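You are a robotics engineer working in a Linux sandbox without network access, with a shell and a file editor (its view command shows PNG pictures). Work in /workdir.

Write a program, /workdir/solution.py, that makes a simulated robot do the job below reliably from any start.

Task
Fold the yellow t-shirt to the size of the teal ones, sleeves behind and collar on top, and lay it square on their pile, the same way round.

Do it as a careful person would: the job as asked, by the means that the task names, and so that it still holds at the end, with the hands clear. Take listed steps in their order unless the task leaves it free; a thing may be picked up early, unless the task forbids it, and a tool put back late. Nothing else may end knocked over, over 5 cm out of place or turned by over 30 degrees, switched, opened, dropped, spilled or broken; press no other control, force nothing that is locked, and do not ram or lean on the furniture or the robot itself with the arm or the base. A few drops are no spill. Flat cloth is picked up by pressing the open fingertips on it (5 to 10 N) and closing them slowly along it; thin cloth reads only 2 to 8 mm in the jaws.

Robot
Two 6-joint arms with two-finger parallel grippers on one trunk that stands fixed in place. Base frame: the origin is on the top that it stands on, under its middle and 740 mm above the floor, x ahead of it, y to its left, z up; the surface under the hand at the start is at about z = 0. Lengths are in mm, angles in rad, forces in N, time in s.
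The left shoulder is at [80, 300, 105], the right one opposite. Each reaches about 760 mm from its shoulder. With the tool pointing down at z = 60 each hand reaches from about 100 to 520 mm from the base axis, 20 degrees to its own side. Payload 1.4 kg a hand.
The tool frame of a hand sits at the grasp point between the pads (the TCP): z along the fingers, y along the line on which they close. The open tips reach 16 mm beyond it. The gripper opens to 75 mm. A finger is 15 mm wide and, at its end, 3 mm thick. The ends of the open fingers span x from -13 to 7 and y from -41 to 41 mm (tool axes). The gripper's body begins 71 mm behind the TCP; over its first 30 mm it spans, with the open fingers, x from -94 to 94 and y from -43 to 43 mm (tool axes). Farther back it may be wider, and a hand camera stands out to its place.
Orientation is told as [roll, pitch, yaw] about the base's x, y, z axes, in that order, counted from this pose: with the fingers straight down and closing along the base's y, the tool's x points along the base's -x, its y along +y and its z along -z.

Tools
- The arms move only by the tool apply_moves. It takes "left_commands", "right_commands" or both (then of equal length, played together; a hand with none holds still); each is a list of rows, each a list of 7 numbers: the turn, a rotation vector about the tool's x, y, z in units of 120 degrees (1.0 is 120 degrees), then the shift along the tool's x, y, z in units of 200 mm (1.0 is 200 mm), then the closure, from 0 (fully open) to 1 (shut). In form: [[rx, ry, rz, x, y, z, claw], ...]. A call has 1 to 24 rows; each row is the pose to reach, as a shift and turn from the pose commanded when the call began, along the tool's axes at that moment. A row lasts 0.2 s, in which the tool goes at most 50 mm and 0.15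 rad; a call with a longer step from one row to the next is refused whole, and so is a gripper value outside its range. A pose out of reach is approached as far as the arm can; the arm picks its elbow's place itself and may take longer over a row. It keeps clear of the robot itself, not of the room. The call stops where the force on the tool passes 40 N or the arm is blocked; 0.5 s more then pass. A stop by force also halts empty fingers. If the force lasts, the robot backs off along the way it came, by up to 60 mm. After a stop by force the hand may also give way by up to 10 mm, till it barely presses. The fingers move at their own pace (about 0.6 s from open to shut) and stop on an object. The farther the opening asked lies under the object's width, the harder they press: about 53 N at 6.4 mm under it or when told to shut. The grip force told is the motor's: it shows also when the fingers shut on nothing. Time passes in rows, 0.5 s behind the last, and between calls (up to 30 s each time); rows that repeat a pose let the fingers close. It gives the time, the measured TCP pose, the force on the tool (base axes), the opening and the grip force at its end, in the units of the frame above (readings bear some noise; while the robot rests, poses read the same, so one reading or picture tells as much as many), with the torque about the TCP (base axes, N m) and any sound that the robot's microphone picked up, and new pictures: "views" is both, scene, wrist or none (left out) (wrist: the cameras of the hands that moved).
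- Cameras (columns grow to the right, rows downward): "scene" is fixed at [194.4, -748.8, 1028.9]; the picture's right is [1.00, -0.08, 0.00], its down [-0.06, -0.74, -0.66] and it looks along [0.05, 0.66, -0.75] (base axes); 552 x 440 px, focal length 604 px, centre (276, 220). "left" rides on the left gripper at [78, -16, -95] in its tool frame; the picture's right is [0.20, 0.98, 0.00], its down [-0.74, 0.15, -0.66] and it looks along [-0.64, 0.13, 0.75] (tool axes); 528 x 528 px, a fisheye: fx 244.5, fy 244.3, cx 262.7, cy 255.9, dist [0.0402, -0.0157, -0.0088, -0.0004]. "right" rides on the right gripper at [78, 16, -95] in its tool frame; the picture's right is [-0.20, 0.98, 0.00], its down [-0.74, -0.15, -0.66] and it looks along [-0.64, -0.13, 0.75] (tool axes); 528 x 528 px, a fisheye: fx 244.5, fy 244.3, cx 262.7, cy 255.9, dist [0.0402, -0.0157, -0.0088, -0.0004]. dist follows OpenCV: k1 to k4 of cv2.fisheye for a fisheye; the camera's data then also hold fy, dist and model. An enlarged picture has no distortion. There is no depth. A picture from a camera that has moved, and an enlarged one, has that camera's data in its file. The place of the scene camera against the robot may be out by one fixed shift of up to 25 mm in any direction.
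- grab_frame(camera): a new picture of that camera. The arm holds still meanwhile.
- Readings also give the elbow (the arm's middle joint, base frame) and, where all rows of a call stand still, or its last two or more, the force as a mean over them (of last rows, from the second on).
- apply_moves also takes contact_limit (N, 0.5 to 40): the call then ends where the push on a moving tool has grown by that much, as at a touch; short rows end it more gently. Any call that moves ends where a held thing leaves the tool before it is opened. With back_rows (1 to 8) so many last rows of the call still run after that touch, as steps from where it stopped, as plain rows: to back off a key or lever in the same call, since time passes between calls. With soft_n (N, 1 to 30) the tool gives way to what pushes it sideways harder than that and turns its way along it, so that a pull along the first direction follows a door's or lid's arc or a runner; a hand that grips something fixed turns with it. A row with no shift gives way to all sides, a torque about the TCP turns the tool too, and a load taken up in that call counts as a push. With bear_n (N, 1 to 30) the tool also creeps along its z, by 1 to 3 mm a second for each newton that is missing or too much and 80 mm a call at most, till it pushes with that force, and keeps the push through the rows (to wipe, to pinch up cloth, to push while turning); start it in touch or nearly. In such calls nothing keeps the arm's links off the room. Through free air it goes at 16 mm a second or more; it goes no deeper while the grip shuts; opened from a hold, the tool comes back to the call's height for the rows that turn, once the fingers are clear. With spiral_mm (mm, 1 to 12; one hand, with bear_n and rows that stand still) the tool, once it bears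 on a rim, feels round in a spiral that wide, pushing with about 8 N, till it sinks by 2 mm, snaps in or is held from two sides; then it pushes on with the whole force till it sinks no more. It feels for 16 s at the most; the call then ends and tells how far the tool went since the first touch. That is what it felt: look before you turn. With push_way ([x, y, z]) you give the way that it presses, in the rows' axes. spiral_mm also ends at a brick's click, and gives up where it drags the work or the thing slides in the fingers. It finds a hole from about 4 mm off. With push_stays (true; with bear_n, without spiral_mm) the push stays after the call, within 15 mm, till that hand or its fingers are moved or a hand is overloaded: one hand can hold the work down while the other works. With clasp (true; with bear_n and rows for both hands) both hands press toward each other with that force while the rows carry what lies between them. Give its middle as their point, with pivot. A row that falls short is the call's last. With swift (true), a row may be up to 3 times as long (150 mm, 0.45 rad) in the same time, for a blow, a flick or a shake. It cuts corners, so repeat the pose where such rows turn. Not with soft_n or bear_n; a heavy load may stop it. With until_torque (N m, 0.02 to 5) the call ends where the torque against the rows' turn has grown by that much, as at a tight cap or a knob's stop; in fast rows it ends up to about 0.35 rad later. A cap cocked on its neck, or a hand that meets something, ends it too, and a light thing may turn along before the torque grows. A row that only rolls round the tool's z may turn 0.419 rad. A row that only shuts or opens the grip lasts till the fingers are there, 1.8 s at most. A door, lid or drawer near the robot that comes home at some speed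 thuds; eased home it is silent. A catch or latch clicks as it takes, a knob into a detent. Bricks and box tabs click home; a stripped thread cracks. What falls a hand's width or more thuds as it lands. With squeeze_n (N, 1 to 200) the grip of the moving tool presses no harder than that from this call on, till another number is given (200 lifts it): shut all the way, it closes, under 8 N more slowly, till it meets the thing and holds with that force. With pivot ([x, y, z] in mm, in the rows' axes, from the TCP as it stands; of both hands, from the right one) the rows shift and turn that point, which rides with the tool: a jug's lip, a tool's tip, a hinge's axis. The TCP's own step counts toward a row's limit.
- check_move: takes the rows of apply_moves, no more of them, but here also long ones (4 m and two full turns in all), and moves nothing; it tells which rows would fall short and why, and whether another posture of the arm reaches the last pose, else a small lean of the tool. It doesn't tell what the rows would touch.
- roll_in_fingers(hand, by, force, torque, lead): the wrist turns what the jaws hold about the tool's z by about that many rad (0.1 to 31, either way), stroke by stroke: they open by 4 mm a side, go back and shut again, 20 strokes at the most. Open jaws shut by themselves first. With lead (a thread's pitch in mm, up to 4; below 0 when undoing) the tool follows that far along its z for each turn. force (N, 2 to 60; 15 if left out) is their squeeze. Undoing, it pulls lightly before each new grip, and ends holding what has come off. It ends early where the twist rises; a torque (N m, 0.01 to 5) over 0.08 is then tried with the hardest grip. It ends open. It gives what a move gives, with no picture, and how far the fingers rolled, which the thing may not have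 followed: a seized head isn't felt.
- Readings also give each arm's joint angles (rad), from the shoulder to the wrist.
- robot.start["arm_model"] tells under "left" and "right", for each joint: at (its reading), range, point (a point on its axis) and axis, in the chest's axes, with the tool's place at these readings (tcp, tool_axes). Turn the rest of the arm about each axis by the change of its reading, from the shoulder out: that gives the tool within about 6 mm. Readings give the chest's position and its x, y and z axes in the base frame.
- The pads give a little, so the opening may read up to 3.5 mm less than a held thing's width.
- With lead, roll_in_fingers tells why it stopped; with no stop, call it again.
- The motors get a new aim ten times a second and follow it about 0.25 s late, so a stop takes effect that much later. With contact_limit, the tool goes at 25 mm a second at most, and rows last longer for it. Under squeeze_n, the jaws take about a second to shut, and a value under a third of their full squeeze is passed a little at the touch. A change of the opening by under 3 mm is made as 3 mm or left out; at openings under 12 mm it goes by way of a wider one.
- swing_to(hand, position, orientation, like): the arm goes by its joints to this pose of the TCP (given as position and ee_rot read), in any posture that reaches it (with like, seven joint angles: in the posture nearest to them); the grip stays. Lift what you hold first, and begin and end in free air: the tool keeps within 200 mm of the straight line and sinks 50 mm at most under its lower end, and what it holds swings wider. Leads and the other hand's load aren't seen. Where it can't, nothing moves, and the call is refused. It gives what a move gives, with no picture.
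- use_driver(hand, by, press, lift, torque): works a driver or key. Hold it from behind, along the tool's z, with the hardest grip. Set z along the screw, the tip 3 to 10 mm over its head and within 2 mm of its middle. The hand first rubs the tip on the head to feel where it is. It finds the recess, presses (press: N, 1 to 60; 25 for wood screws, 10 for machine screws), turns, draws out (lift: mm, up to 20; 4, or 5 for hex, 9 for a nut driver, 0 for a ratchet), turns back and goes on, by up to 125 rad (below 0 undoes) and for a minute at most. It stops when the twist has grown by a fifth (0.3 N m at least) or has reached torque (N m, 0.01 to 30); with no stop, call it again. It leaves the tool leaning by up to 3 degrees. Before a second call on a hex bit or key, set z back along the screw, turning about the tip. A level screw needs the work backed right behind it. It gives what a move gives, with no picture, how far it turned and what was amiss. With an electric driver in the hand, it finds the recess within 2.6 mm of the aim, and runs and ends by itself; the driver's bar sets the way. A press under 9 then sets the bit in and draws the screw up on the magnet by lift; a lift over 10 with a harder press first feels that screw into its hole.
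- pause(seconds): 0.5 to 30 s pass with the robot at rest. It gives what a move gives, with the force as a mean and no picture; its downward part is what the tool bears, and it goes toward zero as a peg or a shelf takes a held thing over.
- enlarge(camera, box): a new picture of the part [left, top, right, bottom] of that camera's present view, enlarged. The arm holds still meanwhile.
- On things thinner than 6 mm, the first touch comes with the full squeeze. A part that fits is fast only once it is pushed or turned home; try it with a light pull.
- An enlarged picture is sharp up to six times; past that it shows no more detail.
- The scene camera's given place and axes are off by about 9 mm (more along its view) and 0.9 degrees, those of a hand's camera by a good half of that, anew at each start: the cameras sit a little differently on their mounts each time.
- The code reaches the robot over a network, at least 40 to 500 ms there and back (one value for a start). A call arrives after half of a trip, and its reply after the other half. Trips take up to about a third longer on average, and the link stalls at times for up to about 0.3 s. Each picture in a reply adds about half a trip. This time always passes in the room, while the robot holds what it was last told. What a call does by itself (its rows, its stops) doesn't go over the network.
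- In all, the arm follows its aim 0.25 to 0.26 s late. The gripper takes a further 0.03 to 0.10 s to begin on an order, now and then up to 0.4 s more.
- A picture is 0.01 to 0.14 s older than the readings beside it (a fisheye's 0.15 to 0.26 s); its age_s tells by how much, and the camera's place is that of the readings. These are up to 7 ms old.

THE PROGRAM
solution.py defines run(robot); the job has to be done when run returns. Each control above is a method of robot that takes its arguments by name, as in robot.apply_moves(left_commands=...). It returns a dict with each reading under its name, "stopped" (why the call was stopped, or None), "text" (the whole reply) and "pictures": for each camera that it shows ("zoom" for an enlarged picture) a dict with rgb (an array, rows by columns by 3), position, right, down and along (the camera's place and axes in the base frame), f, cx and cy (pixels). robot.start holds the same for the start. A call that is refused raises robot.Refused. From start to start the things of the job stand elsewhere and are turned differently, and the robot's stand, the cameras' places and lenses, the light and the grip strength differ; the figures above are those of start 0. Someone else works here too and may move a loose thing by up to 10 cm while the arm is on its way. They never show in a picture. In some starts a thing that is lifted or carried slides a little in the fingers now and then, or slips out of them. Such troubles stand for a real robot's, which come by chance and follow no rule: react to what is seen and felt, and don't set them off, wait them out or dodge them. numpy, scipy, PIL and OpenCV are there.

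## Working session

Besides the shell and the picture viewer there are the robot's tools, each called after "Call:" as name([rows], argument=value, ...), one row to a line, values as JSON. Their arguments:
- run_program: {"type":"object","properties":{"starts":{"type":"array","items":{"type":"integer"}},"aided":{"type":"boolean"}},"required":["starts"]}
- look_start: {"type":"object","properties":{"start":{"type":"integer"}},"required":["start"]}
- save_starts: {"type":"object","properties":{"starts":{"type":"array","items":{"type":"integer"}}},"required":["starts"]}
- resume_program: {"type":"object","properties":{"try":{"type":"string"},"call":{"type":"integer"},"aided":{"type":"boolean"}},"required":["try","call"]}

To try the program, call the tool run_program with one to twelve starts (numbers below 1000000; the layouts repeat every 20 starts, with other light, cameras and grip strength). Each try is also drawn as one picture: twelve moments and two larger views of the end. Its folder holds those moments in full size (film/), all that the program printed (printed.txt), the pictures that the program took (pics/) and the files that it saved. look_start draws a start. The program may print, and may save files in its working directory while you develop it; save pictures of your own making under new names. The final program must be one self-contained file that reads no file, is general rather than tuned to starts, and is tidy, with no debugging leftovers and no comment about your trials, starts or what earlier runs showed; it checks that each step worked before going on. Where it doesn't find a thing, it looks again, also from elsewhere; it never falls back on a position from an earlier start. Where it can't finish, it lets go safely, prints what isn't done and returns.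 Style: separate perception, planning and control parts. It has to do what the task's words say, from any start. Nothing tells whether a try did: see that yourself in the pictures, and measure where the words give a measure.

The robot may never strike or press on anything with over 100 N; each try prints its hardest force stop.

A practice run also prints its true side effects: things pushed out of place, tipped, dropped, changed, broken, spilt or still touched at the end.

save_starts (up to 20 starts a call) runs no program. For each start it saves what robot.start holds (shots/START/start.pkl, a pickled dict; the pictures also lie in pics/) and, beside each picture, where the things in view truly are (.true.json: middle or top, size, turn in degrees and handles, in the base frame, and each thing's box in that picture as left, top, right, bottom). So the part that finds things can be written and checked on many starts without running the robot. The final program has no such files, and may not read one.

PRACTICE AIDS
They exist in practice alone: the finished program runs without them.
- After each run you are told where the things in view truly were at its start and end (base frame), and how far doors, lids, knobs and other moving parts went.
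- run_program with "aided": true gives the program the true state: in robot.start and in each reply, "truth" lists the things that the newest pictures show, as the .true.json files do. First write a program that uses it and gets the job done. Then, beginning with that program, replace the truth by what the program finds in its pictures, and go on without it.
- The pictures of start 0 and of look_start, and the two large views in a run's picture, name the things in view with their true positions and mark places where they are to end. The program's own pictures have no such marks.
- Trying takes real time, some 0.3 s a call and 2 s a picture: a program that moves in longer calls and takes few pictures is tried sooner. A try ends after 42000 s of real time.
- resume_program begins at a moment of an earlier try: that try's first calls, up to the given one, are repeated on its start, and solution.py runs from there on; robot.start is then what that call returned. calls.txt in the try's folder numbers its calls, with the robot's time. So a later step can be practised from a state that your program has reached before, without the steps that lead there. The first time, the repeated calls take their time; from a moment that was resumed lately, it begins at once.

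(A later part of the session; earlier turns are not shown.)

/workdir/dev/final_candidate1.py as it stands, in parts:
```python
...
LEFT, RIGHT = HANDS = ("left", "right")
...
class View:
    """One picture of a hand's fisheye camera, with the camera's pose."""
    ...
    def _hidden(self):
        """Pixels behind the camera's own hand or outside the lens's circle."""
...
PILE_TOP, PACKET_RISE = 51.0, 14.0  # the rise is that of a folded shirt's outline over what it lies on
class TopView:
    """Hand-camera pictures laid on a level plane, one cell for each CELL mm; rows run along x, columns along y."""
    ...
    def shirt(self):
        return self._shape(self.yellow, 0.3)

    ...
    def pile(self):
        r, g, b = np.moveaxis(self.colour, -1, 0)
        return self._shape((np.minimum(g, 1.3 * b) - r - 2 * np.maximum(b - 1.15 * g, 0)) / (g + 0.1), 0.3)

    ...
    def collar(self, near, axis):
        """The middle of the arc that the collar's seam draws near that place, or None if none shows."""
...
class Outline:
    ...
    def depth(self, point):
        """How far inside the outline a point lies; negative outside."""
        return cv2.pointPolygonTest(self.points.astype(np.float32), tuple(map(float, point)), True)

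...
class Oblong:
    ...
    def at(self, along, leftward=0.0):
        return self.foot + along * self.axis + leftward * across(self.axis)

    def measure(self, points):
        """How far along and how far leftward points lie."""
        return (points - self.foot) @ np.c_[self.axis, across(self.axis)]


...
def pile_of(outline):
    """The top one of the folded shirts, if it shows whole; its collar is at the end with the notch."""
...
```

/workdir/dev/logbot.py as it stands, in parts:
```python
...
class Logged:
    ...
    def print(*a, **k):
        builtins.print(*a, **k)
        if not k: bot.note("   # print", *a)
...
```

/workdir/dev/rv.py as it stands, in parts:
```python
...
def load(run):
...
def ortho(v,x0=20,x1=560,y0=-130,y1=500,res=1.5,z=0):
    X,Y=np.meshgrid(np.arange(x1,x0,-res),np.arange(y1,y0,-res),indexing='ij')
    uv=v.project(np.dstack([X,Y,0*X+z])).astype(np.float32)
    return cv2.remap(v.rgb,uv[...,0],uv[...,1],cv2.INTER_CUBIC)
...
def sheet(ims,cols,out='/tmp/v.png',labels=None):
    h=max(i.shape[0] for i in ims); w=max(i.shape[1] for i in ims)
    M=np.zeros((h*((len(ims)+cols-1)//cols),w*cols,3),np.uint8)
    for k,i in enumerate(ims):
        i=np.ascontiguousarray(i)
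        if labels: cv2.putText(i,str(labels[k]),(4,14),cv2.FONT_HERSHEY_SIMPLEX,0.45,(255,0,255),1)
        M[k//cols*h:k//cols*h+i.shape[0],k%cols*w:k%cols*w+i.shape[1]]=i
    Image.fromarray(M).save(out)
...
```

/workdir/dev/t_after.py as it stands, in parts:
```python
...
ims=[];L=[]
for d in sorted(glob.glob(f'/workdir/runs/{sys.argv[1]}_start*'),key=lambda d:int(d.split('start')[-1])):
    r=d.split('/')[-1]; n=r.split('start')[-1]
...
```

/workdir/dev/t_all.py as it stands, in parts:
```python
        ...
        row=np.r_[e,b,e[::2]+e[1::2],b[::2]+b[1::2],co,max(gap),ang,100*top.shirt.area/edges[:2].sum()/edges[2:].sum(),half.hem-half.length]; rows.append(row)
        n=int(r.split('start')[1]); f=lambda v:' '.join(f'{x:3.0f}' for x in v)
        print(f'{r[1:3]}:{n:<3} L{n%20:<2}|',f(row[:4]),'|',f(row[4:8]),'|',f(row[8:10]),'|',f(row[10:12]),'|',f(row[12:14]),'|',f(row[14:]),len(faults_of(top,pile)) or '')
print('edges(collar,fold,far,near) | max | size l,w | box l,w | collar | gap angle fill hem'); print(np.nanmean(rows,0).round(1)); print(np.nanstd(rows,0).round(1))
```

Call:
run_program(starts=[300,301,302,303,304,305,306,307,308,309,310,311])

```text
start 300: the program ran to its end; ended at 175 s after 50 calls; force stops 0; side effects: none; picture: runs/022_start300/film.png
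truly, at the start (base frame, mm): yellow t-shirt middle [279.0, 207.0, 32.0], its own corners (two of the hem, then the upper outer ends) [[275.0, 286.0, 1.0], [283.0, 214.0, 1.0], [181.0, 158.0, 1.0], [356.0, 262.0, 1.0]], the middle of its top edge [257.0, 123.0, 5.0], 20% lying open; folded teal t-shirt middle [308.0, -191.0, 40.0], turned 91.0 degrees; folded teal t-shirt middle [298.0, -195.0, 19.0], turned 89.0 degrees; white board middle [303.0, -195.0, 5.0], turned 90.0 degrees
truly, at the end (base frame, mm): yellow t-shirt middle [313.0, -191.0, 63.0], its own corners (two of the hem, then the upper outer ends) [[215.0, -174.0, 52.0], [196.0, -159.0, 56.0], [309.0, -215.0, 68.0], [311.0, -132.0, 51.0]], the middle of its top edge [207.0, -196.0, 62.0], 26% lying open
Done.

start 301: the program ran to its end; ended at 206 s after 59 calls; force stops 0; side effects: none; picture: runs/022_start301/film.png
truly, at the start (base frame, mm): yellow t-shirt middle [261.0, 213.0, 32.0], its own corners (two of the hem, then the upper outer ends) [[265.0, 134.0, 1.0], [257.0, 206.0, 1.0], [359.0, 262.0, 1.0], [184.0, 158.0, 1.0]], the middle of its top edge [283.0, 297.0, 5.0], 20% lying open; folded teal t-shirt middle [346.0, -173.0, 40.0], turned 95.0 degrees; folded teal t-shirt middle [334.0, -181.0, 19.0], turned 93.0 degrees; white board middle [341.0, -178.0, 5.0], turned 94.0 degrees
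truly, at the end (base frame, mm): yellow t-shirt middle [347.0, -173.0, 63.0], its own corners (two of the hem, then the upper outer ends) [[255.0, -186.0, 52.0], [239.0, -141.0, 52.0], [324.0, -198.0, 62.0], [316.0, -136.0, 52.0]], the middle of its top edge [242.0, -171.0, 58.0], 26% lying open
Done.

start 302: the program ran to its end; ended at 448 s after 124 calls; force stops 0; side effects: none; picture: runs/022_start302/film.png
truly, at the start (base frame, mm): yellow t-shirt middle [279.0, 207.0, 32.0], its own corners (two of the hem, then the upper outer ends) [[275.0, 286.0, 1.0], [283.0, 214.0, 1.0], [181.0, 158.0, 1.0], [356.0, 262.0, 1.0]], the middle of its top edge [257.0, 123.0, 5.0], 20% lying open; folded teal t-shirt middle [336.0, -184.0, 40.0], turned 87.0 degrees; folded teal t-shirt middle [326.0, -184.0, 19.0], turned 85.0 degrees; white board middle [331.0, -188.0, 5.0], turned 86.0 degrees
truly, at the end (base frame, mm): yellow t-shirt middle [342.0, -185.0, 65.0], its own corners (two of the hem, then the upper outer ends) [[255.0, -155.0, 52.0], [237.0, -165.0, 57.0], [325.0, -221.0, 74.0], [328.0, -141.0, 56.0]], the middle of its top edge [239.0, -179.0, 67.0], 25% lying open
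Folding the shirt again, as it is not square
Done.

start 303: the program ran to its end; ended at 226 s after 59 calls; force stops 0; side effects: none; picture: runs/022_start303/film.png
truly, at the start (base frame, mm): yellow t-shirt middle [261.0, 213.0, 32.0], its own corners (two of the hem, then the upper outer ends) [[265.0, 134.0, 1.0], [257.0, 206.0, 1.0], [359.0, 262.0, 1.0], [184.0, 158.0, 1.0]], the middle of its top edge [283.0, 297.0, 5.0], 20% lying open; folded teal t-shirt middle [308.0, -176.0, 40.0], turned 92.0 degrees; folded teal t-shirt middle [298.0, -181.0, 19.0], turned 90.0 degrees; white board middle [303.0, -181.0, 5.0], turned 91.0 degrees
truly, at the end (base frame, mm): yellow t-shirt middle [310.0, -177.0, 64.0], its own corners (two of the hem, then the upper outer ends) [[220.0, -186.0, 52.0], [208.0, -166.0, 52.0], [289.0, -217.0, 64.0], [297.0, -145.0, 52.0]], the middle of its top edge [201.0, -170.0, 59.0], 26% lying open
Done.

start 304: the program ran to its end; ended at 466 s after 128 calls; force stops 0; side effects: none; picture: runs/022_start304/film.png
truly, at the start (base frame, mm): yellow t-shirt middle [261.0, 213.0, 32.0], its own corners (two of the hem, then the upper outer ends) [[265.0, 134.0, 1.0], [257.0, 206.0, 1.0], [359.0, 262.0, 1.0], [184.0, 158.0, 1.0]], the middle of its top edge [283.0, 297.0, 5.0], 20% lying open; folded teal t-shirt middle [335.0, -178.0, 40.0], turned 83.0 degrees; folded teal t-shirt middle [325.0, -174.0, 19.0], turned 81.0 degrees; white board middle [329.0, -182.0, 5.0], turned 82.0 degrees
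truly, at the end (base frame, mm): yellow t-shirt middle [339.0, -172.0, 65.0], its own corners (two of the hem, then the upper outer ends) [[252.0, -149.0, 52.0], [229.0, -120.0, 51.0], [313.0, -205.0, 60.0], [316.0, -133.0, 52.0]], the middle of its top edge [240.0, -154.0, 64.0], 26% lying open
Looking again, as the shirt has been moved
Looking again, as the shirt has been moved
Folding the shirt again, as it is smaller than the pile
Done.

start 305: the program ran to its end; ended at 195 s after 50 calls; force stops 0; side effects: none; picture: runs/022_start305/film.png
truly, at the start (base frame, mm): yellow t-shirt middle [279.0, 207.0, 32.0], its own corners (two of the hem, then the upper outer ends) [[275.0, 286.0, 1.0], [283.0, 214.0, 1.0], [181.0, 158.0, 1.0], [356.0, 262.0, 1.0]], the middle of its top edge [257.0, 123.0, 5.0], 20% lying open; folded teal t-shirt middle [334.0, -180.0, 40.0], turned 103.0 degrees; folded teal t-shirt middle [324.0, -192.0, 19.0], turned 101.0 degrees; white board middle [330.0, -185.0, 5.0], turned 102.0 degrees
truly, at the end (base frame, mm): yellow t-shirt middle [334.0, -178.0, 64.0], its own corners (two of the hem, then the upper outer ends) [[233.0, -184.0, 52.0], [217.0, -155.0, 52.0], [337.0, -200.0, 69.0], [303.0, -139.0, 51.0]], the middle of its top edge [231.0, -201.0, 68.0], 26% lying open
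Done.

start 306: the program ran to its end; ended at 366 s after 107 calls; force stops 0; side effects: none; picture: runs/022_start306/film.png
truly, at the start (base frame, mm): yellow t-shirt middle [279.0, 207.0, 32.0], its own corners (two of the hem, then the upper outer ends) [[275.0, 286.0, 1.0], [283.0, 214.0, 1.0], [181.0, 158.0, 1.0], [356.0, 262.0, 1.0]], the middle of its top edge [257.0, 123.0, 5.0], 20% lying open; folded teal t-shirt middle [310.0, -184.0, 40.0], turned 89.0 degrees; folded teal t-shirt middle [300.0, -186.0, 19.0], turned 87.0 degrees; white board middle [305.0, -189.0, 5.0], turned 88.0 degrees
truly, at the end (base frame, mm): yellow t-shirt middle [313.0, -182.0, 65.0], its own corners (two of the hem, then the upper outer ends) [[221.0, -175.0, 54.0], [209.0, -142.0, 52.0], [270.0, -212.0, 69.0], [299.0, -141.0, 51.0]], the middle of its top edge [207.0, -189.0, 57.0], 27% lying open
Folding the shirt again, as it is larger than the pile
Done.

start 307: the program ran to its end; ended at 178 s after 50 calls; force stops 0; side effects: none; picture: runs/022_start307/film.png
truly, at the start (base frame, mm): yellow t-shirt middle [279.0, 207.0, 32.0], its own corners (two of the hem, then the upper outer ends) [[275.0, 286.0, 1.0], [283.0, 214.0, 1.0], [181.0, 158.0, 1.0], [356.0, 262.0, 1.0]], the middle of its top edge [257.0, 123.0, 5.0], 20% lying open; folded teal t-shirt middle [318.0, -194.0, 40.0], turned 86.0 degrees; folded teal t-shirt middle [308.0, -193.0, 19.0], turned 83.0 degrees; white board middle [312.0, -198.0, 5.0], turned 85.0 degrees
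truly, at the end (base frame, mm): yellow t-shirt middle [316.0, -190.0, 65.0], its own corners (two of the hem, then the upper outer ends) [[216.0, -166.0, 52.0], [214.0, -160.0, 57.0], [303.0, -220.0, 63.0], [300.0, -167.0, 60.0]], the middle of its top edge [215.0, -175.0, 68.0], 25% lying open
Done.

start 308: the program ran to its end; ended at 178 s after 50 calls; force stops 0; side effects: none; picture: runs/022_start308/film.png
truly, at the start (base frame, mm): yellow t-shirt middle [279.0, 207.0, 32.0], its own corners (two of the hem, then the upper outer ends) [[275.0, 286.0, 1.0], [283.0, 214.0, 1.0], [181.0, 158.0, 1.0], [356.0, 262.0, 1.0]], the middle of its top edge [257.0, 123.0, 5.0], 20% lying open; folded teal t-shirt middle [313.0, -188.0, 40.0], turned 86.0 degrees; folded teal t-shirt middle [303.0, -187.0, 19.0], turned 84.0 degrees; white board middle [308.0, -192.0, 5.0], turned 85.0 degrees
truly, at the end (base frame, mm): yellow t-shirt middle [313.0, -181.0, 65.0], its own corners (two of the hem, then the upper outer ends) [[214.0, -154.0, 52.0], [214.0, -144.0, 62.0], [295.0, -210.0, 61.0], [301.0, -141.0, 52.0]], the middle of its top edge [213.0, -169.0, 65.0], 26% lying open
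Done.

start 309: the program ran to its end; ended at 176 s after 50 calls; force stops 0; side effects: none; picture: runs/022_start309/film.png
truly, at the start (base frame, mm): yellow t-shirt middle [279.0, 207.0, 32.0], its own corners (two of the hem, then the upper outer ends) [[275.0, 286.0, 1.0], [283.0, 214.0, 1.0], [181.0, 158.0, 1.0], [356.0, 262.0, 1.0]], the middle of its top edge [257.0, 123.0, 5.0], 20% lying open; folded teal t-shirt middle [319.0, -181.0, 40.0], turned 83.0 degrees; folded teal t-shirt middle [309.0, -177.0, 19.0], turned 80.0 degrees; white board middle [314.0, -185.0, 5.0], turned 82.0 degrees
truly, at the end (base frame, mm): yellow t-shirt middle [321.0, -182.0, 65.0], its own corners (two of the hem, then the upper outer ends) [[235.0, -134.0, 52.0], [210.0, -142.0, 53.0], [309.0, -229.0, 71.0], [307.0, -145.0, 51.0]], the middle of its top edge [220.0, -170.0, 60.0], 26% lying open
Done.

start 310: the program ran to its end; ended at 191 s after 50 calls; force stops 0; side effects: none; picture: runs/022_start310/film.png
truly, at the start (base frame, mm): yellow t-shirt middle [279.0, 207.0, 32.0], its own corners (two of the hem, then the upper outer ends) [[275.0, 286.0, 1.0], [283.0, 214.0, 1.0], [181.0, 158.0, 1.0], [356.0, 262.0, 1.0]], the middle of its top edge [257.0, 123.0, 5.0], 20% lying open; folded teal t-shirt middle [301.0, -189.0, 40.0], turned 77.0 degrees; folded teal t-shirt middle [291.0, -188.0, 19.0], turned 74.0 degrees; white board middle [295.0, -192.0, 5.0], turned 75.0 degrees
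truly, at the end (base frame, mm): yellow t-shirt middle [314.0, -188.0, 64.0], its own corners (two of the hem, then the upper outer ends) [[219.0, -146.0, 52.0], [218.0, -139.0, 52.0], [300.0, -201.0, 64.0], [332.0, -121.0, 55.0]], the middle of its top edge [212.0, -170.0, 62.0], 26% lying open
Done.

start 311: the program ran to its end; ended at 176 s after 50 calls; force stops 0; side effects: none; picture: runs/022_start311/film.png
truly, at the start (base frame, mm): yellow t-shirt middle [279.0, 207.0, 32.0], its own corners (two of the hem, then the upper outer ends) [[275.0, 286.0, 1.0], [283.0, 214.0, 1.0], [181.0, 158.0, 1.0], [356.0, 262.0, 1.0]], the middle of its top edge [257.0, 123.0, 5.0], 20% lying open; folded teal t-shirt middle [289.0, -180.0, 40.0], turned 79.0 degrees; folded teal t-shirt middle [279.0, -178.0, 19.0], turned 76.0 degrees; white board middle [283.0, -183.0, 5.0], turned 77.0 degrees
truly, at the end (base frame, mm): yellow t-shirt middle [299.0, -180.0, 64.0], its own corners (two of the hem, then the upper outer ends) [[209.0, -141.0, 52.0], [190.0, -131.0, 52.0], [276.0, -215.0, 64.0], [319.0, -129.0, 56.0]], the middle of its top edge [193.0, -165.0, 63.0], 26% lying open
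Done.
```

```bash
cd /workdir; ls runs/022_start304 runs/022_start304/film; ls runs/022_start304/pics | tr '\n' ' ' | cut -c1-1500; echo; tail -3 runs/022_start304/calls.txt | cut -c1-300; cat $(ls runs/022_start304/pics/*right.json | tail -1); python3 -c "
from PIL import Image;import glob
for f in sorted(glob.glob('runs/022_start304/film/*'))[-3:]: print(f,Image.open(f).size)
print(Image.open('runs/022_start304/film.png').size)"
```

```text
runs/022_start304:
calls.txt
film
film.png
pics
printed.txt
solution.py

runs/022_start304/film:
00_0s.png
01_26s.png
02_46s.png
03_80s.png
04_100s.png
05_134s.png
06_163s.png
07_212s.png
08_262s.png
09_330s.png
10_389s.png
11_466s.png
000_left.json 000_left.png 000_right.json 000_right.png 000_scene.json 000_scene.png 001_left.json 001_left.png 001_right.json 001_right.png 002_left.json 002_left.png 002_right.json 002_right.png 004_left.json 004_left.png 004_right.json 004_right.png 006_left.json 006_left.png 006_right.json 006_right.png 007_left.json 007_left.png 007_right.json 007_right.png 009_left.json 009_left.png 009_right.json 009_right.png 010_left.json 010_left.png 010_right.json 010_right.png 012_left.json 012_left.png 012_right.json 012_right.png 013_left.json 013_left.png 013_right.json 013_right.png 015_left.json 015_left.png 015_right.json 015_right.png 019_left.json 019_left.png 019_right.json 019_right.png 021_left.json 021_left.png 021_right.json 021_right.png 025_left.json 025_left.png 025_right.json 025_right.png 028_left.json 028_left.png 028_right.json 028_right.png 029_left.json 029_left.png 029_right.json 029_right.png 034_left.json 034_left.png 034_right.json 034_right.png 037_left.json 037_left.png 037_right.json 037_right.png 038_left.json 038_left.png 038_right.json 038_right.png 043_left.json 043_left.png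 043_right.json 043_right.png 053_left.json 053_left.png 053_right.json 053_right.png 057_left.json 057_left.png 057_right.json 057_right.png 063_left.json 063_left.png 063_right.json 063_right.png 067_left.json 067_left.png 067_right.json 067_right.png 075_left.json 075_left.png 075_right.json 075_right.png 078_left.json 078_left.png 078_right.json 078_right.png 085_left.json 0

126 457.7 s apply_moves
127 462.3 s apply_moves
128 466.1 s apply_moves
{"position": [273.9, -185.9, 608.1], "right": [0.5637, -0.5378, 0.6269], "down": [-0.543, -0.8133, -0.2094], "along": [0.6225, -0.2224, -0.7504], "f": 244.5, "cx": 262.7, "cy": 255.9, "fy": 244.3, "dist": [0.0402, -0.0157, -0.0088, -0.0004], "model": "fisheye", "age_s": 0.196}runs/022_start304/film/09_330s.png (640, 400)
runs/022_start304/film/10_389s.png (640, 400)
runs/022_start304/film/11_466s.png (640, 400)
(1280, 1000)
```

View /workdir/runs/022_start304/film.png

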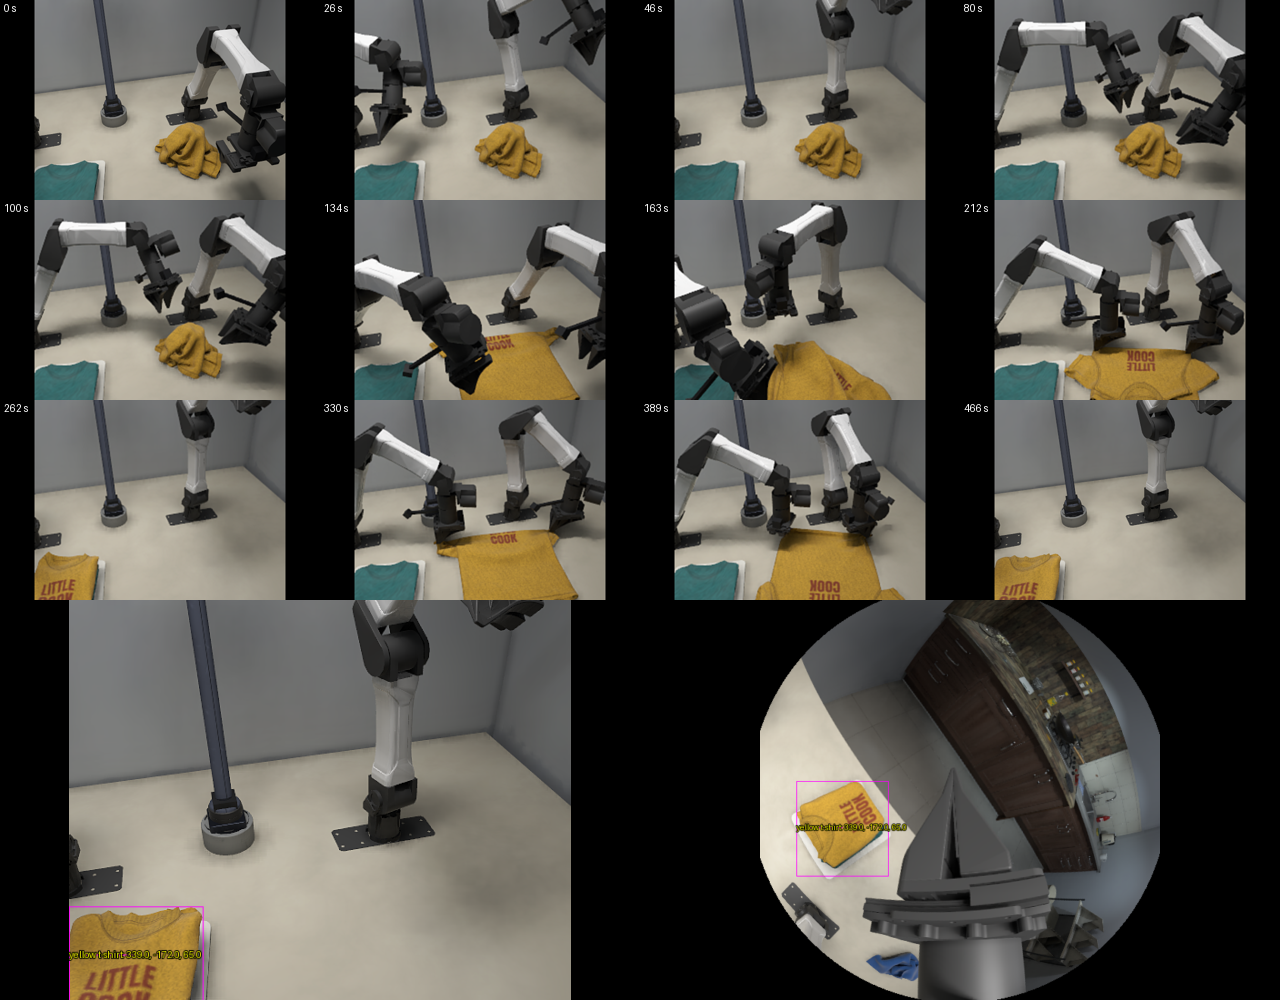

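```bash
cd /workdir/dev; cat > t_clean.py <<'EOF'
# end states of runs without a log: the saved pile-view pictures, with the cameras' nominal poses
from rv import *
import json
def view(f):
    j=json.load(open(f[:-4]+'.json')); v=View.__new__(View); v.hand=RIGHT; v.rgb=np.array(Image.open(f).convert('RGB')); v.grey=v.rgb.mean(2)
    v.focal=np.array([j['f'],j['fy']]); v.centre=np.array([j['cx'],j['cy']]); v.distortion=np.r_[j['dist'][::-1],1.0]; v.opening=0; v.hidden=v._hidden()
    v.position=np.array(j['position']); v.axes=Rotation.from_matrix(np.array([j[k] for k in('right','down','along')]).T).as_matrix(); return v
ims=[];L=[]
for d in sorted(glob.glob(f'/workdir/runs/{sys.argv[1]}_start*')):
    n=d.split('start')[1]; fs=sorted(glob.glob(d+'/pics/*_right.png')); last=view(fs[-1]); pile=None; k=0
    for f in fs:
        if np.linalg.norm(np.array(json.load(open(f[:-4]+'.json'))['position'])-last.position)>15: continue
        v=view(f)
        if p:=pile_of(TopView([v],PILE_TOP-3).pile): pile=p; continue
        top=TopView([v],65); k+=1
        middle=np.array([pile.length/2,0]); outward=np.array([[1,0],[-1,0],[0,1],[0,-1]])
        reaches=(pile.measure(top.shirt.points)-middle)@outward.T; facing=pile.measure(pile.foot+top.shirt.normals)@outward.T
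        edges=np.array([np.percentile(r[w>=min(w.max(),.7)],60) for r,w in zip(reaches.T,facing.T)]); hs=np.repeat([pile.length,pile.width],2)/2; e=edges-hs; b=reaches.max(0)-hs
        col=top.collar(pile.at(pile.length-8),pile.axis); co=pile.measure(col)-middle-(edges[0]-5,edges[2:]@(.5,-.5)) if col is not None else np.full(2,np.nan)
        gap=max(-top.shirt.depth(pile.at(0.0,s*pile.width/2)) for s in(1,-1)); fm=lambda v:' '.join(f'{x:3.0f}' for x in v)
        print(f"{n} {'end  ' if f==fs[-1] else 'redo '}pile {pile.length:.0f}x{pile.width:.0f} | edges",fm(e),'| utmost',fm(b),'| size',fm(e[::2]+e[1::2]),'| box',fm(b[::2]+b[1::2]),'| out %2.0f'%(b-e).max(),'| collar',fm(co),'| gap %.0f'%gap)
        c=pile.at(pile.length/2); x0,x1,y0,y1=c[0]-160,c[0]+160,c[1]-150,c[1]+150
        im=ortho(v,x0,x1,y0,y1,0.9,65).copy(); P=np.array([pile.at(a,s*pile.width/2) for a,s in((0,1),(0,-1),(pile.length,-1),(pile.length,1))])
        cv2.polylines(im,[(np.c_[y1-P[:,1],x1-P[:,0]]/0.9).round().astype(np.int32)],True,(255,0,0),1); ims.append(im); L.append(n+('' if f==fs[-1] else ' refolded after this'))
sheet(ims,4,labels=L)
EOF
python3 t_clean.py 022
```

```text
300 end  pile 213x171 | edges   4  -3   2   1 | utmost   5   1   3   8 | size   0   2 | box   6  11 | out  7 | collar  -5   2 | gap 12
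301 end  pile 209x167 | edges  -5  -0   4   5 | utmost   5   3   5  14 | size  -5   9 | box   8  20 | out  9 | collar   8 -10 | gap 11
302 redo pile 206x167 | edges  -4  -2 -12   7 | utmost   2  -1  -3  14 | size  -6  -5 | box   1  10 | out  9 | collar  -3  -3 | gap 28
302 end  pile 208x167 | edges  -3   5   0  -2 | utmost  -1   9   5   3 | size   3  -2 | box   8   8 | out  5 | collar  -4  -1 | gap 14
303 end  pile 209x168 | edges  -2  -2   4   7 | utmost   6  -0   6  14 | size  -4  11 | box   6  20 | out  8 | collar   5 -13 | gap 11
304 redo pile 211x169 | edges  -3  -1 -11   2 | utmost   1   5  -9  13 | size  -4  -8 | box   6   4 | out 10 | collar   2   1 | gap 24
304 end  pile 211x169 | edges  -4   2  -5  11 | utmost   1   5  -3  18 | size  -2   6 | box   7  15 | out  8 | collar   1  -8 | gap 24
305 end  pile 213x170 | edges   9  -2  -1   2 | utmost  11  -0   1   9 | size   7   1 | box  11  10 | out  8 | collar  -9  -5 | gap 9
306 redo pile 217x175 | edges  -1   1   8   8 | utmost   1   3  10  15 | size  -0  15 | box   5  25 | out  8 | collar  -2 -12 | gap 18
306 end  pile 217x175 | edges  -5   1   5   8 | utmost   7   5   7  15 | size  -4  13 | box  11  22 | out 12 | collar   4   8 | gap 13
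307 end  pile 210x169 | edges   7  -3  -6   5 | utmost   9  -2  -3  12 | size   4  -1 | box   8   9 | out  7 | collar  -5  -6 | gap 23
308 end  pile 203x163 | edges   7   2  -4   8 | utmost   8   4  -2  14 | size   8   4 | box  11  11 | out  6 | collar  -7  -8 | gap 20
309 end  pile 216x172 | edges   6  -1  -2  -2 | utmost   7   5   0   3 | size   6  -4 | box  12   3 | out  6 | collar  -7  -4 | gap 17
310 end  pile 214x172 | edges   6   3  -4   0 | utmost   7   6  -1   6 | size   9  -3 | box  14   4 | out  6 | collar -10   6 | gap 7
311 end  pile 211x170 | edges   4   0  -2  -0 | utmost   5   7   0   6 | size   4  -2 | box  12   6 | out  7 | collar  -6   5 | gap 7
```

View /tmp/v.png

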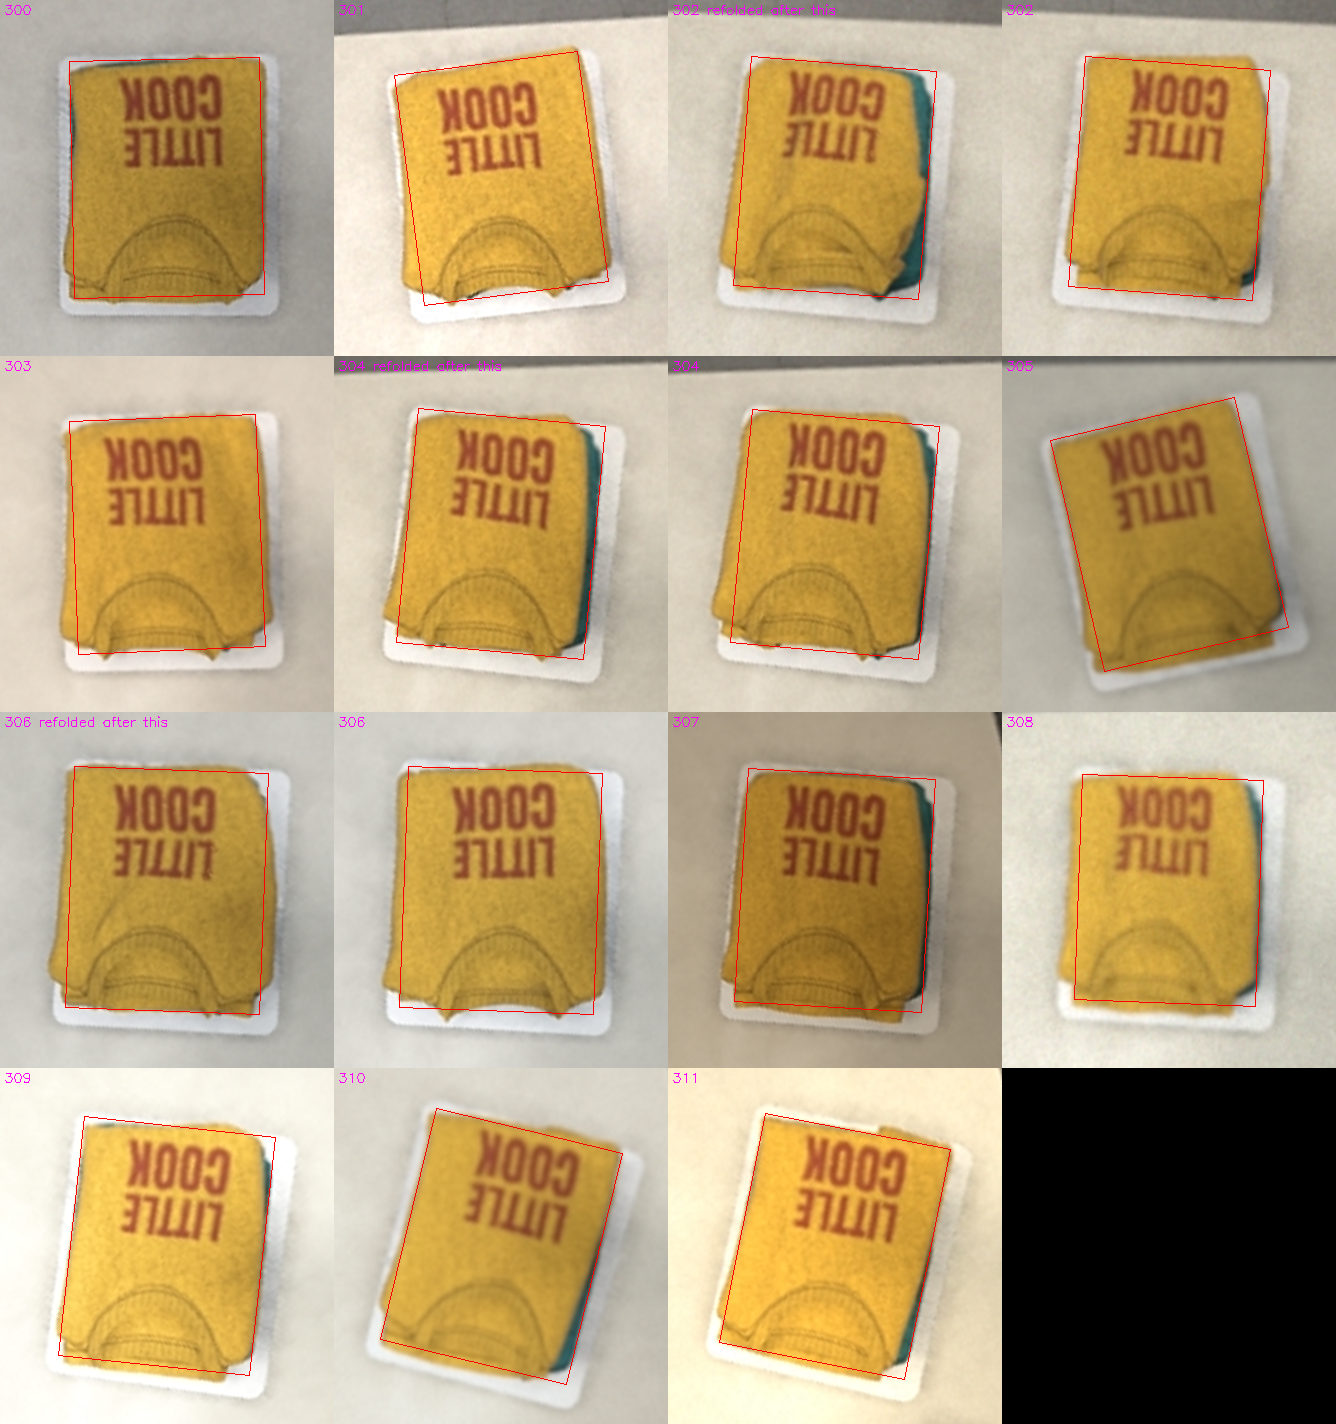

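Call:
run_program(starts=[312,313,314,315,316,317,318,319,4522,71004,250010,903221])

```text
start 312: the program ran to its end; ended at 181 s after 50 calls; force stops 0; side effects: none; picture: runs/023_start312/film.png
truly, at the start (base frame, mm): yellow t-shirt middle [279.0, 207.0, 32.0], its own corners (two of the hem, then the upper outer ends) [[275.0, 286.0, 1.0], [283.0, 214.0, 1.0], [181.0, 158.0, 1.0], [356.0, 262.0, 1.0]], the middle of its top edge [257.0, 123.0, 5.0], 20% lying open; folded teal t-shirt middle [326.0, -183.0, 40.0], turned 82.0 degrees; folded teal t-shirt middle [317.0, -180.0, 19.0], turned 79.0 degrees; white board middle [321.0, -187.0, 5.0], turned 81.0 degrees
truly, at the end (base frame, mm): yellow t-shirt middle [330.0, -179.0, 63.0], its own corners (two of the hem, then the upper outer ends) [[226.0, -159.0, 52.0], [225.0, -156.0, 52.0], [306.0, -197.0, 72.0], [328.0, -141.0, 51.0]], the middle of its top edge [230.0, -157.0, 69.0], 27% lying open
Done.

start 313: the program ran to its end; ended at 460 s after 133 calls; force stops 0; side effects: none; picture: runs/023_start313/film.png
truly, at the start (base frame, mm): yellow t-shirt middle [261.0, 213.0, 32.0], its own corners (two of the hem, then the upper outer ends) [[265.0, 134.0, 1.0], [257.0, 206.0, 1.0], [359.0, 262.0, 1.0], [184.0, 158.0, 1.0]], the middle of its top edge [283.0, 297.0, 5.0], 20% lying open; folded teal t-shirt middle [289.0, -183.0, 40.0], turned 86.0 degrees; folded teal t-shirt middle [279.0, -182.0, 19.0], turned 83.0 degrees; white board middle [283.0, -187.0, 5.0], turned 84.0 degrees
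truly, at the end (base frame, mm): yellow t-shirt middle [292.0, -184.0, 64.0], its own corners (two of the hem, then the upper outer ends) [[197.0, -160.0, 52.0], [194.0, -139.0, 52.0], [268.0, -195.0, 66.0], [295.0, -151.0, 52.0]], the middle of its top edge [186.0, -169.0, 62.0], 26% lying open
Folding the shirt again, as its collar is out of place
Done.

start 314: the program ran to its end; ended at 179 s after 50 calls; force stops 0; side effects: none; picture: runs/023_start314/film.png
truly, at the start (base frame, mm): yellow t-shirt middle [279.0, 207.0, 32.0], its own corners (two of the hem, then the upper outer ends) [[275.0, 286.0, 1.0], [283.0, 214.0, 1.0], [181.0, 158.0, 1.0], [356.0, 262.0, 1.0]], the middle of its top edge [257.0, 123.0, 5.0], 20% lying open; folded teal t-shirt middle [314.0, -173.0, 40.0], turned 100.0 degrees; folded teal t-shirt middle [304.0, -185.0, 19.0], turned 98.0 degrees; white board middle [310.0, -179.0, 5.0], turned 99.0 degrees
truly, at the end (base frame, mm): yellow t-shirt middle [323.0, -175.0, 63.0], its own corners (two of the hem, then the upper outer ends) [[219.0, -178.0, 52.0], [202.0, -158.0, 52.0], [315.0, -203.0, 69.0], [325.0, -119.0, 51.0]], the middle of its top edge [221.0, -197.0, 62.0], 27% lying open
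Done.

start 315: the program ran to its end; ended at 214 s after 59 calls; force stops 0; side effects: none; picture: runs/023_start315/film.png
truly, at the start (base frame, mm): yellow t-shirt middle [261.0, 213.0, 32.0], its own corners (two of the hem, then the upper outer ends) [[265.0, 134.0, 1.0], [257.0, 206.0, 1.0], [359.0, 262.0, 1.0], [184.0, 158.0, 1.0]], the middle of its top edge [283.0, 297.0, 5.0], 20% lying open; folded teal t-shirt middle [306.0, -192.0, 40.0], turned 86.0 degrees; folded teal t-shirt middle [296.0, -191.0, 19.0], turned 83.0 degrees; white board middle [301.0, -196.0, 5.0], turned 85.0 degrees
truly, at the end (base frame, mm): yellow t-shirt middle [305.0, -192.0, 65.0], its own corners (two of the hem, then the upper outer ends) [[200.0, -176.0, 52.0], [215.0, -138.0, 52.0], [292.0, -217.0, 63.0], [294.0, -138.0, 51.0]], the middle of its top edge [199.0, -185.0, 64.0], 26% lying open
Done.

start 316: the program ran to its end; ended at 184 s after 50 calls; force stops 0; side effects: none; picture: runs/023_start316/film.png
truly, at the start (base frame, mm): yellow t-shirt middle [279.0, 207.0, 32.0], its own corners (two of the hem, then the upper outer ends) [[275.0, 286.0, 1.0], [283.0, 214.0, 1.0], [181.0, 158.0, 1.0], [356.0, 262.0, 1.0]], the middle of its top edge [257.0, 123.0, 5.0], 20% lying open; folded teal t-shirt middle [323.0, -175.0, 40.0], turned 89.0 degrees; folded teal t-shirt middle [313.0, -177.0, 19.0], turned 87.0 degrees; white board middle [318.0, -180.0, 5.0], turned 88.0 degrees
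truly, at the end (base frame, mm): yellow t-shirt middle [326.0, -180.0, 63.0], its own corners (two of the hem, then the upper outer ends) [[227.0, -166.0, 52.0], [228.0, -133.0, 52.0], [320.0, -200.0, 69.0], [294.0, -144.0, 52.0]], the middle of its top edge [224.0, -166.0, 63.0], 27% lying open
Done.

start 317: the program ran to its end; ended at 210 s after 59 calls; force stops 0; side effects: none; picture: runs/023_start317/film.png
truly, at the start (base frame, mm): yellow t-shirt middle [261.0, 213.0, 32.0], its own corners (two of the hem, then the upper outer ends) [[265.0, 134.0, 1.0], [257.0, 206.0, 1.0], [359.0, 262.0, 1.0], [184.0, 158.0, 1.0]], the middle of its top edge [283.0, 297.0, 5.0], 20% lying open; folded teal t-shirt middle [333.0, -177.0, 40.0], turned 91.0 degrees; folded teal t-shirt middle [323.0, -181.0, 19.0], turned 89.0 degrees; white board middle [328.0, -181.0, 5.0], turned 90.0 degrees
truly, at the end (base frame, mm): yellow t-shirt middle [330.0, -177.0, 63.0], its own corners (two of the hem, then the upper outer ends) [[237.0, -152.0, 52.0], [224.0, -145.0, 52.0], [296.0, -216.0, 60.0], [314.0, -126.0, 54.0]], the middle of its top edge [219.0, -180.0, 63.0], 26% lying open
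Done.

start 318: the program ran to its end; ended at 174 s after 50 calls; force stops 0; side effects: none; picture: runs/023_start318/film.png
truly, at the start (base frame, mm): yellow t-shirt middle [279.0, 207.0, 32.0], its own corners (two of the hem, then the upper outer ends) [[275.0, 286.0, 1.0], [283.0, 214.0, 1.0], [181.0, 158.0, 1.0], [356.0, 262.0, 1.0]], the middle of its top edge [257.0, 123.0, 5.0], 20% lying open; folded teal t-shirt middle [317.0, -175.0, 40.0], turned 92.0 degrees; folded teal t-shirt middle [307.0, -180.0, 19.0], turned 89.0 degrees; white board middle [312.0, -180.0, 5.0], turned 91.0 degrees
truly, at the end (base frame, mm): yellow t-shirt middle [330.0, -180.0, 62.0], its own corners (two of the hem, then the upper outer ends) [[242.0, -156.0, 52.0], [203.0, -147.0, 54.0], [322.0, -225.0, 65.0], [328.0, -126.0, 51.0]], the middle of its top edge [224.0, -182.0, 61.0], 27% lying open
Done.

start 319: the program ran to its end; ended at 207 s after 59 calls; force stops 0; side effects: none; picture: runs/023_start319/film.png
truly, at the start (base frame, mm): yellow t-shirt middle [261.0, 213.0, 32.0], its own corners (two of the hem, then the upper outer ends) [[265.0, 134.0, 1.0], [257.0, 206.0, 1.0], [359.0, 262.0, 1.0], [184.0, 158.0, 1.0]], the middle of its top edge [283.0, 297.0, 5.0], 20% lying open; folded teal t-shirt middle [332.0, -181.0, 40.0], turned 108.0 degrees; folded teal t-shirt middle [323.0, -192.0, 19.0], turned 105.0 degrees; white board middle [328.0, -187.0, 5.0], turned 107.0 degrees
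truly, at the end (base frame, mm): yellow t-shirt middle [330.0, -183.0, 65.0], its own corners (two of the hem, then the upper outer ends) [[233.0, -204.0, 52.0], [216.0, -187.0, 51.0], [331.0, -212.0, 67.0], [288.0, -157.0, 51.0]], the middle of its top edge [224.0, -205.0, 67.0], 26% lying open
Done.

start 4522: the program ran to its end; ended at 190 s after 50 calls; force stops 0; side effects: none; picture: runs/023_start4522/film.png
truly, at the start (base frame, mm): yellow t-shirt middle [279.0, 207.0, 32.0], its own corners (two of the hem, then the upper outer ends) [[275.0, 286.0, 1.0], [283.0, 214.0, 1.0], [181.0, 158.0, 1.0], [356.0, 262.0, 1.0]], the middle of its top edge [257.0, 123.0, 5.0], 20% lying open; folded teal t-shirt middle [336.0, -184.0, 40.0], turned 87.0 degrees; folded teal t-shirt middle [326.0, -184.0, 19.0], turned 85.0 degrees; white board middle [331.0, -188.0, 5.0], turned 86.0 degrees
truly, at the end (base frame, mm): yellow t-shirt middle [331.0, -183.0, 65.0], its own corners (two of the hem, then the upper outer ends) [[219.0, -178.0, 50.0], [243.0, -159.0, 52.0], [316.0, -207.0, 68.0], [318.0, -157.0, 61.0]], the middle of its top edge [230.0, -170.0, 71.0], 26% lying open
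Done.

start 71004: the program ran to its end; ended at 224 s after 65 calls; force stops 0; side effects: none; picture: runs/023_start71004/film.png
truly, at the start (base frame, mm): yellow t-shirt middle [261.0, 213.0, 32.0], its own corners (two of the hem, then the upper outer ends) [[265.0, 134.0, 1.0], [257.0, 206.0, 1.0], [359.0, 262.0, 1.0], [184.0, 158.0, 1.0]], the middle of its top edge [283.0, 297.0, 5.0], 20% lying open; folded teal t-shirt middle [335.0, -178.0, 40.0], turned 83.0 degrees; folded teal t-shirt middle [325.0, -174.0, 19.0], turned 81.0 degrees; white board middle [329.0, -182.0, 5.0], turned 82.0 degrees
truly, at the end (base frame, mm): yellow t-shirt middle [343.0, -175.0, 63.0], its own corners (two of the hem, then the upper outer ends) [[235.0, -160.0, 59.0], [237.0, -132.0, 52.0], [309.0, -197.0, 61.0], [355.0, -123.0, 54.0]], the middle of its top edge [238.0, -169.0, 70.0], 26% lying open
Looking again, as the shirt has been moved
Done.

start 250010: the program ran to its end; ended at 177 s after 50 calls; force stops 0; side effects: none; picture: runs/023_start250010/film.png
truly, at the start (base frame, mm): yellow t-shirt middle [279.0, 207.0, 32.0], its own corners (two of the hem, then the upper outer ends) [[275.0, 286.0, 1.0], [283.0, 214.0, 1.0], [181.0, 158.0, 1.0], [356.0, 262.0, 1.0]], the middle of its top edge [257.0, 123.0, 5.0], 20% lying open; folded teal t-shirt middle [301.0, -189.0, 40.0], turned 77.0 degrees; folded teal t-shirt middle [291.0, -188.0, 19.0], turned 74.0 degrees; white board middle [295.0, -192.0, 5.0], turned 75.0 degrees
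truly, at the end (base frame, mm): yellow t-shirt middle [315.0, -188.0, 63.0], its own corners (two of the hem, then the upper outer ends) [[218.0, -146.0, 52.0], [207.0, -136.0, 56.0], [286.0, -202.0, 64.0], [334.0, -127.0, 52.0]], the middle of its top edge [215.0, -173.0, 62.0], 27% lying open
Done.

start 903221: the program ran to its end; ended at 290 s after 84 calls; force stops 0; side effects: none; picture: runs/023_start903221/film.png
truly, at the start (base frame, mm): yellow t-shirt middle [261.0, 213.0, 32.0], its own corners (two of the hem, then the upper outer ends) [[265.0, 134.0, 1.0], [257.0, 206.0, 1.0], [359.0, 262.0, 1.0], [184.0, 158.0, 1.0]], the middle of its top edge [283.0, 297.0, 5.0], 20% lying open; folded teal t-shirt middle [346.0, -173.0, 40.0], turned 95.0 degrees; folded teal t-shirt middle [334.0, -181.0, 19.0], turned 93.0 degrees; white board middle [341.0, -178.0, 5.0], turned 94.0 degrees
truly, at the end (base frame, mm): yellow t-shirt middle [349.0, -175.0, 64.0], its own corners (two of the hem, then the upper outer ends) [[245.0, -177.0, 52.0], [250.0, -139.0, 52.0], [336.0, -188.0, 66.0], [327.0, -143.0, 58.0]], the middle of its top edge [248.0, -173.0, 69.0], 26% lying open
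Done.
```

```bash
cd /workdir; md5sum solution.py runs/023_start312/solution.py runs/022_start300/solution.py; cd dev; python3 t_clean.py 023
```

```text
c8bec4f51fe78dd3489116542236f0d2  solution.py
c8bec4f51fe78dd3489116542236f0d2  runs/023_start312/solution.py
c8bec4f51fe78dd3489116542236f0d2  runs/022_start300/solution.py
250010 end  pile 216x173 | edges   5   3  -1   2 | utmost   5   9   0   9 | size   8   1 | box  14   9 | out  7 | collar -14   8 | gap 5
312 end  pile 202x163 | edges   5   2  -2   8 | utmost   6   4  -1  12 | size   7   6 | box  10  11 | out  5 | collar -11 -10 | gap 7
313 redo pile 213x172 | edges   4 -10   9   0 | utmost  16  -4  10   7 | size  -6   9 | box  12  17 | out 12 | collar   5 -17 | gap 18
313 end  pile 214x172 | edges   6  -5   4  -1 | utmost   9  -4   6   7 | size   1   3 | box   6  12 | out  7 | collar  -6 -12 | gap 12
314 end  pile 216x173 | edges   4  -1   4  -1 | utmost   8   6   6   4 | size   3   3 | box  14   9 | out  7 | collar  -8   4 | gap 10
315 end  pile 214x171 | edges   4  -7   2   2 | utmost  10  -5   3  12 | size  -3   4 | box   5  15 | out 10 | collar  -1   2 | gap 14
316 end  pile 216x173 | edges   2  -2  13   1 | utmost   5   1  15   8 | size  -1  14 | box   6  23 | out  7 | collar  -4 -12 | gap 7
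317 end  pile 219x175 | edges   5  -7   1   1 | utmost  10  -5   2  10 | size  -3   2 | box   5  12 | out  9 | collar  -2  -0 | gap 13
318 end  pile 226x180 | edges   2   3   6  -5 | utmost   5   9   8   1 | size   5   1 | box  14  10 | out  6 | collar -13  -1 | gap 13
319 end  pile 211x168 | edges   4  -4   1   3 | utmost   7  -3   3  10 | size  -1   4 | box   5  13 | out  7 | collar  -4 -10 | gap 16
4522 end  pile 207x166 | edges   4  -3   3   1 | utmost  11  -2   5   8 | size   1   4 | box   9  12 | out  8 | collar  -2 -13 | gap 14
71004 end  pile 212x170 | edges  -1   6  -5   5 | utmost   4   9  -4  12 | size   5   0 | box  12   8 | out  7 | collar  -8   4 | gap 8
903221 end  pile 208x167 | edges  -2   1   5   4 | utmost   5   3   6  13 | size  -1   9 | box   7  19 | out  9 | collar  -2 -12 | gap 6
```

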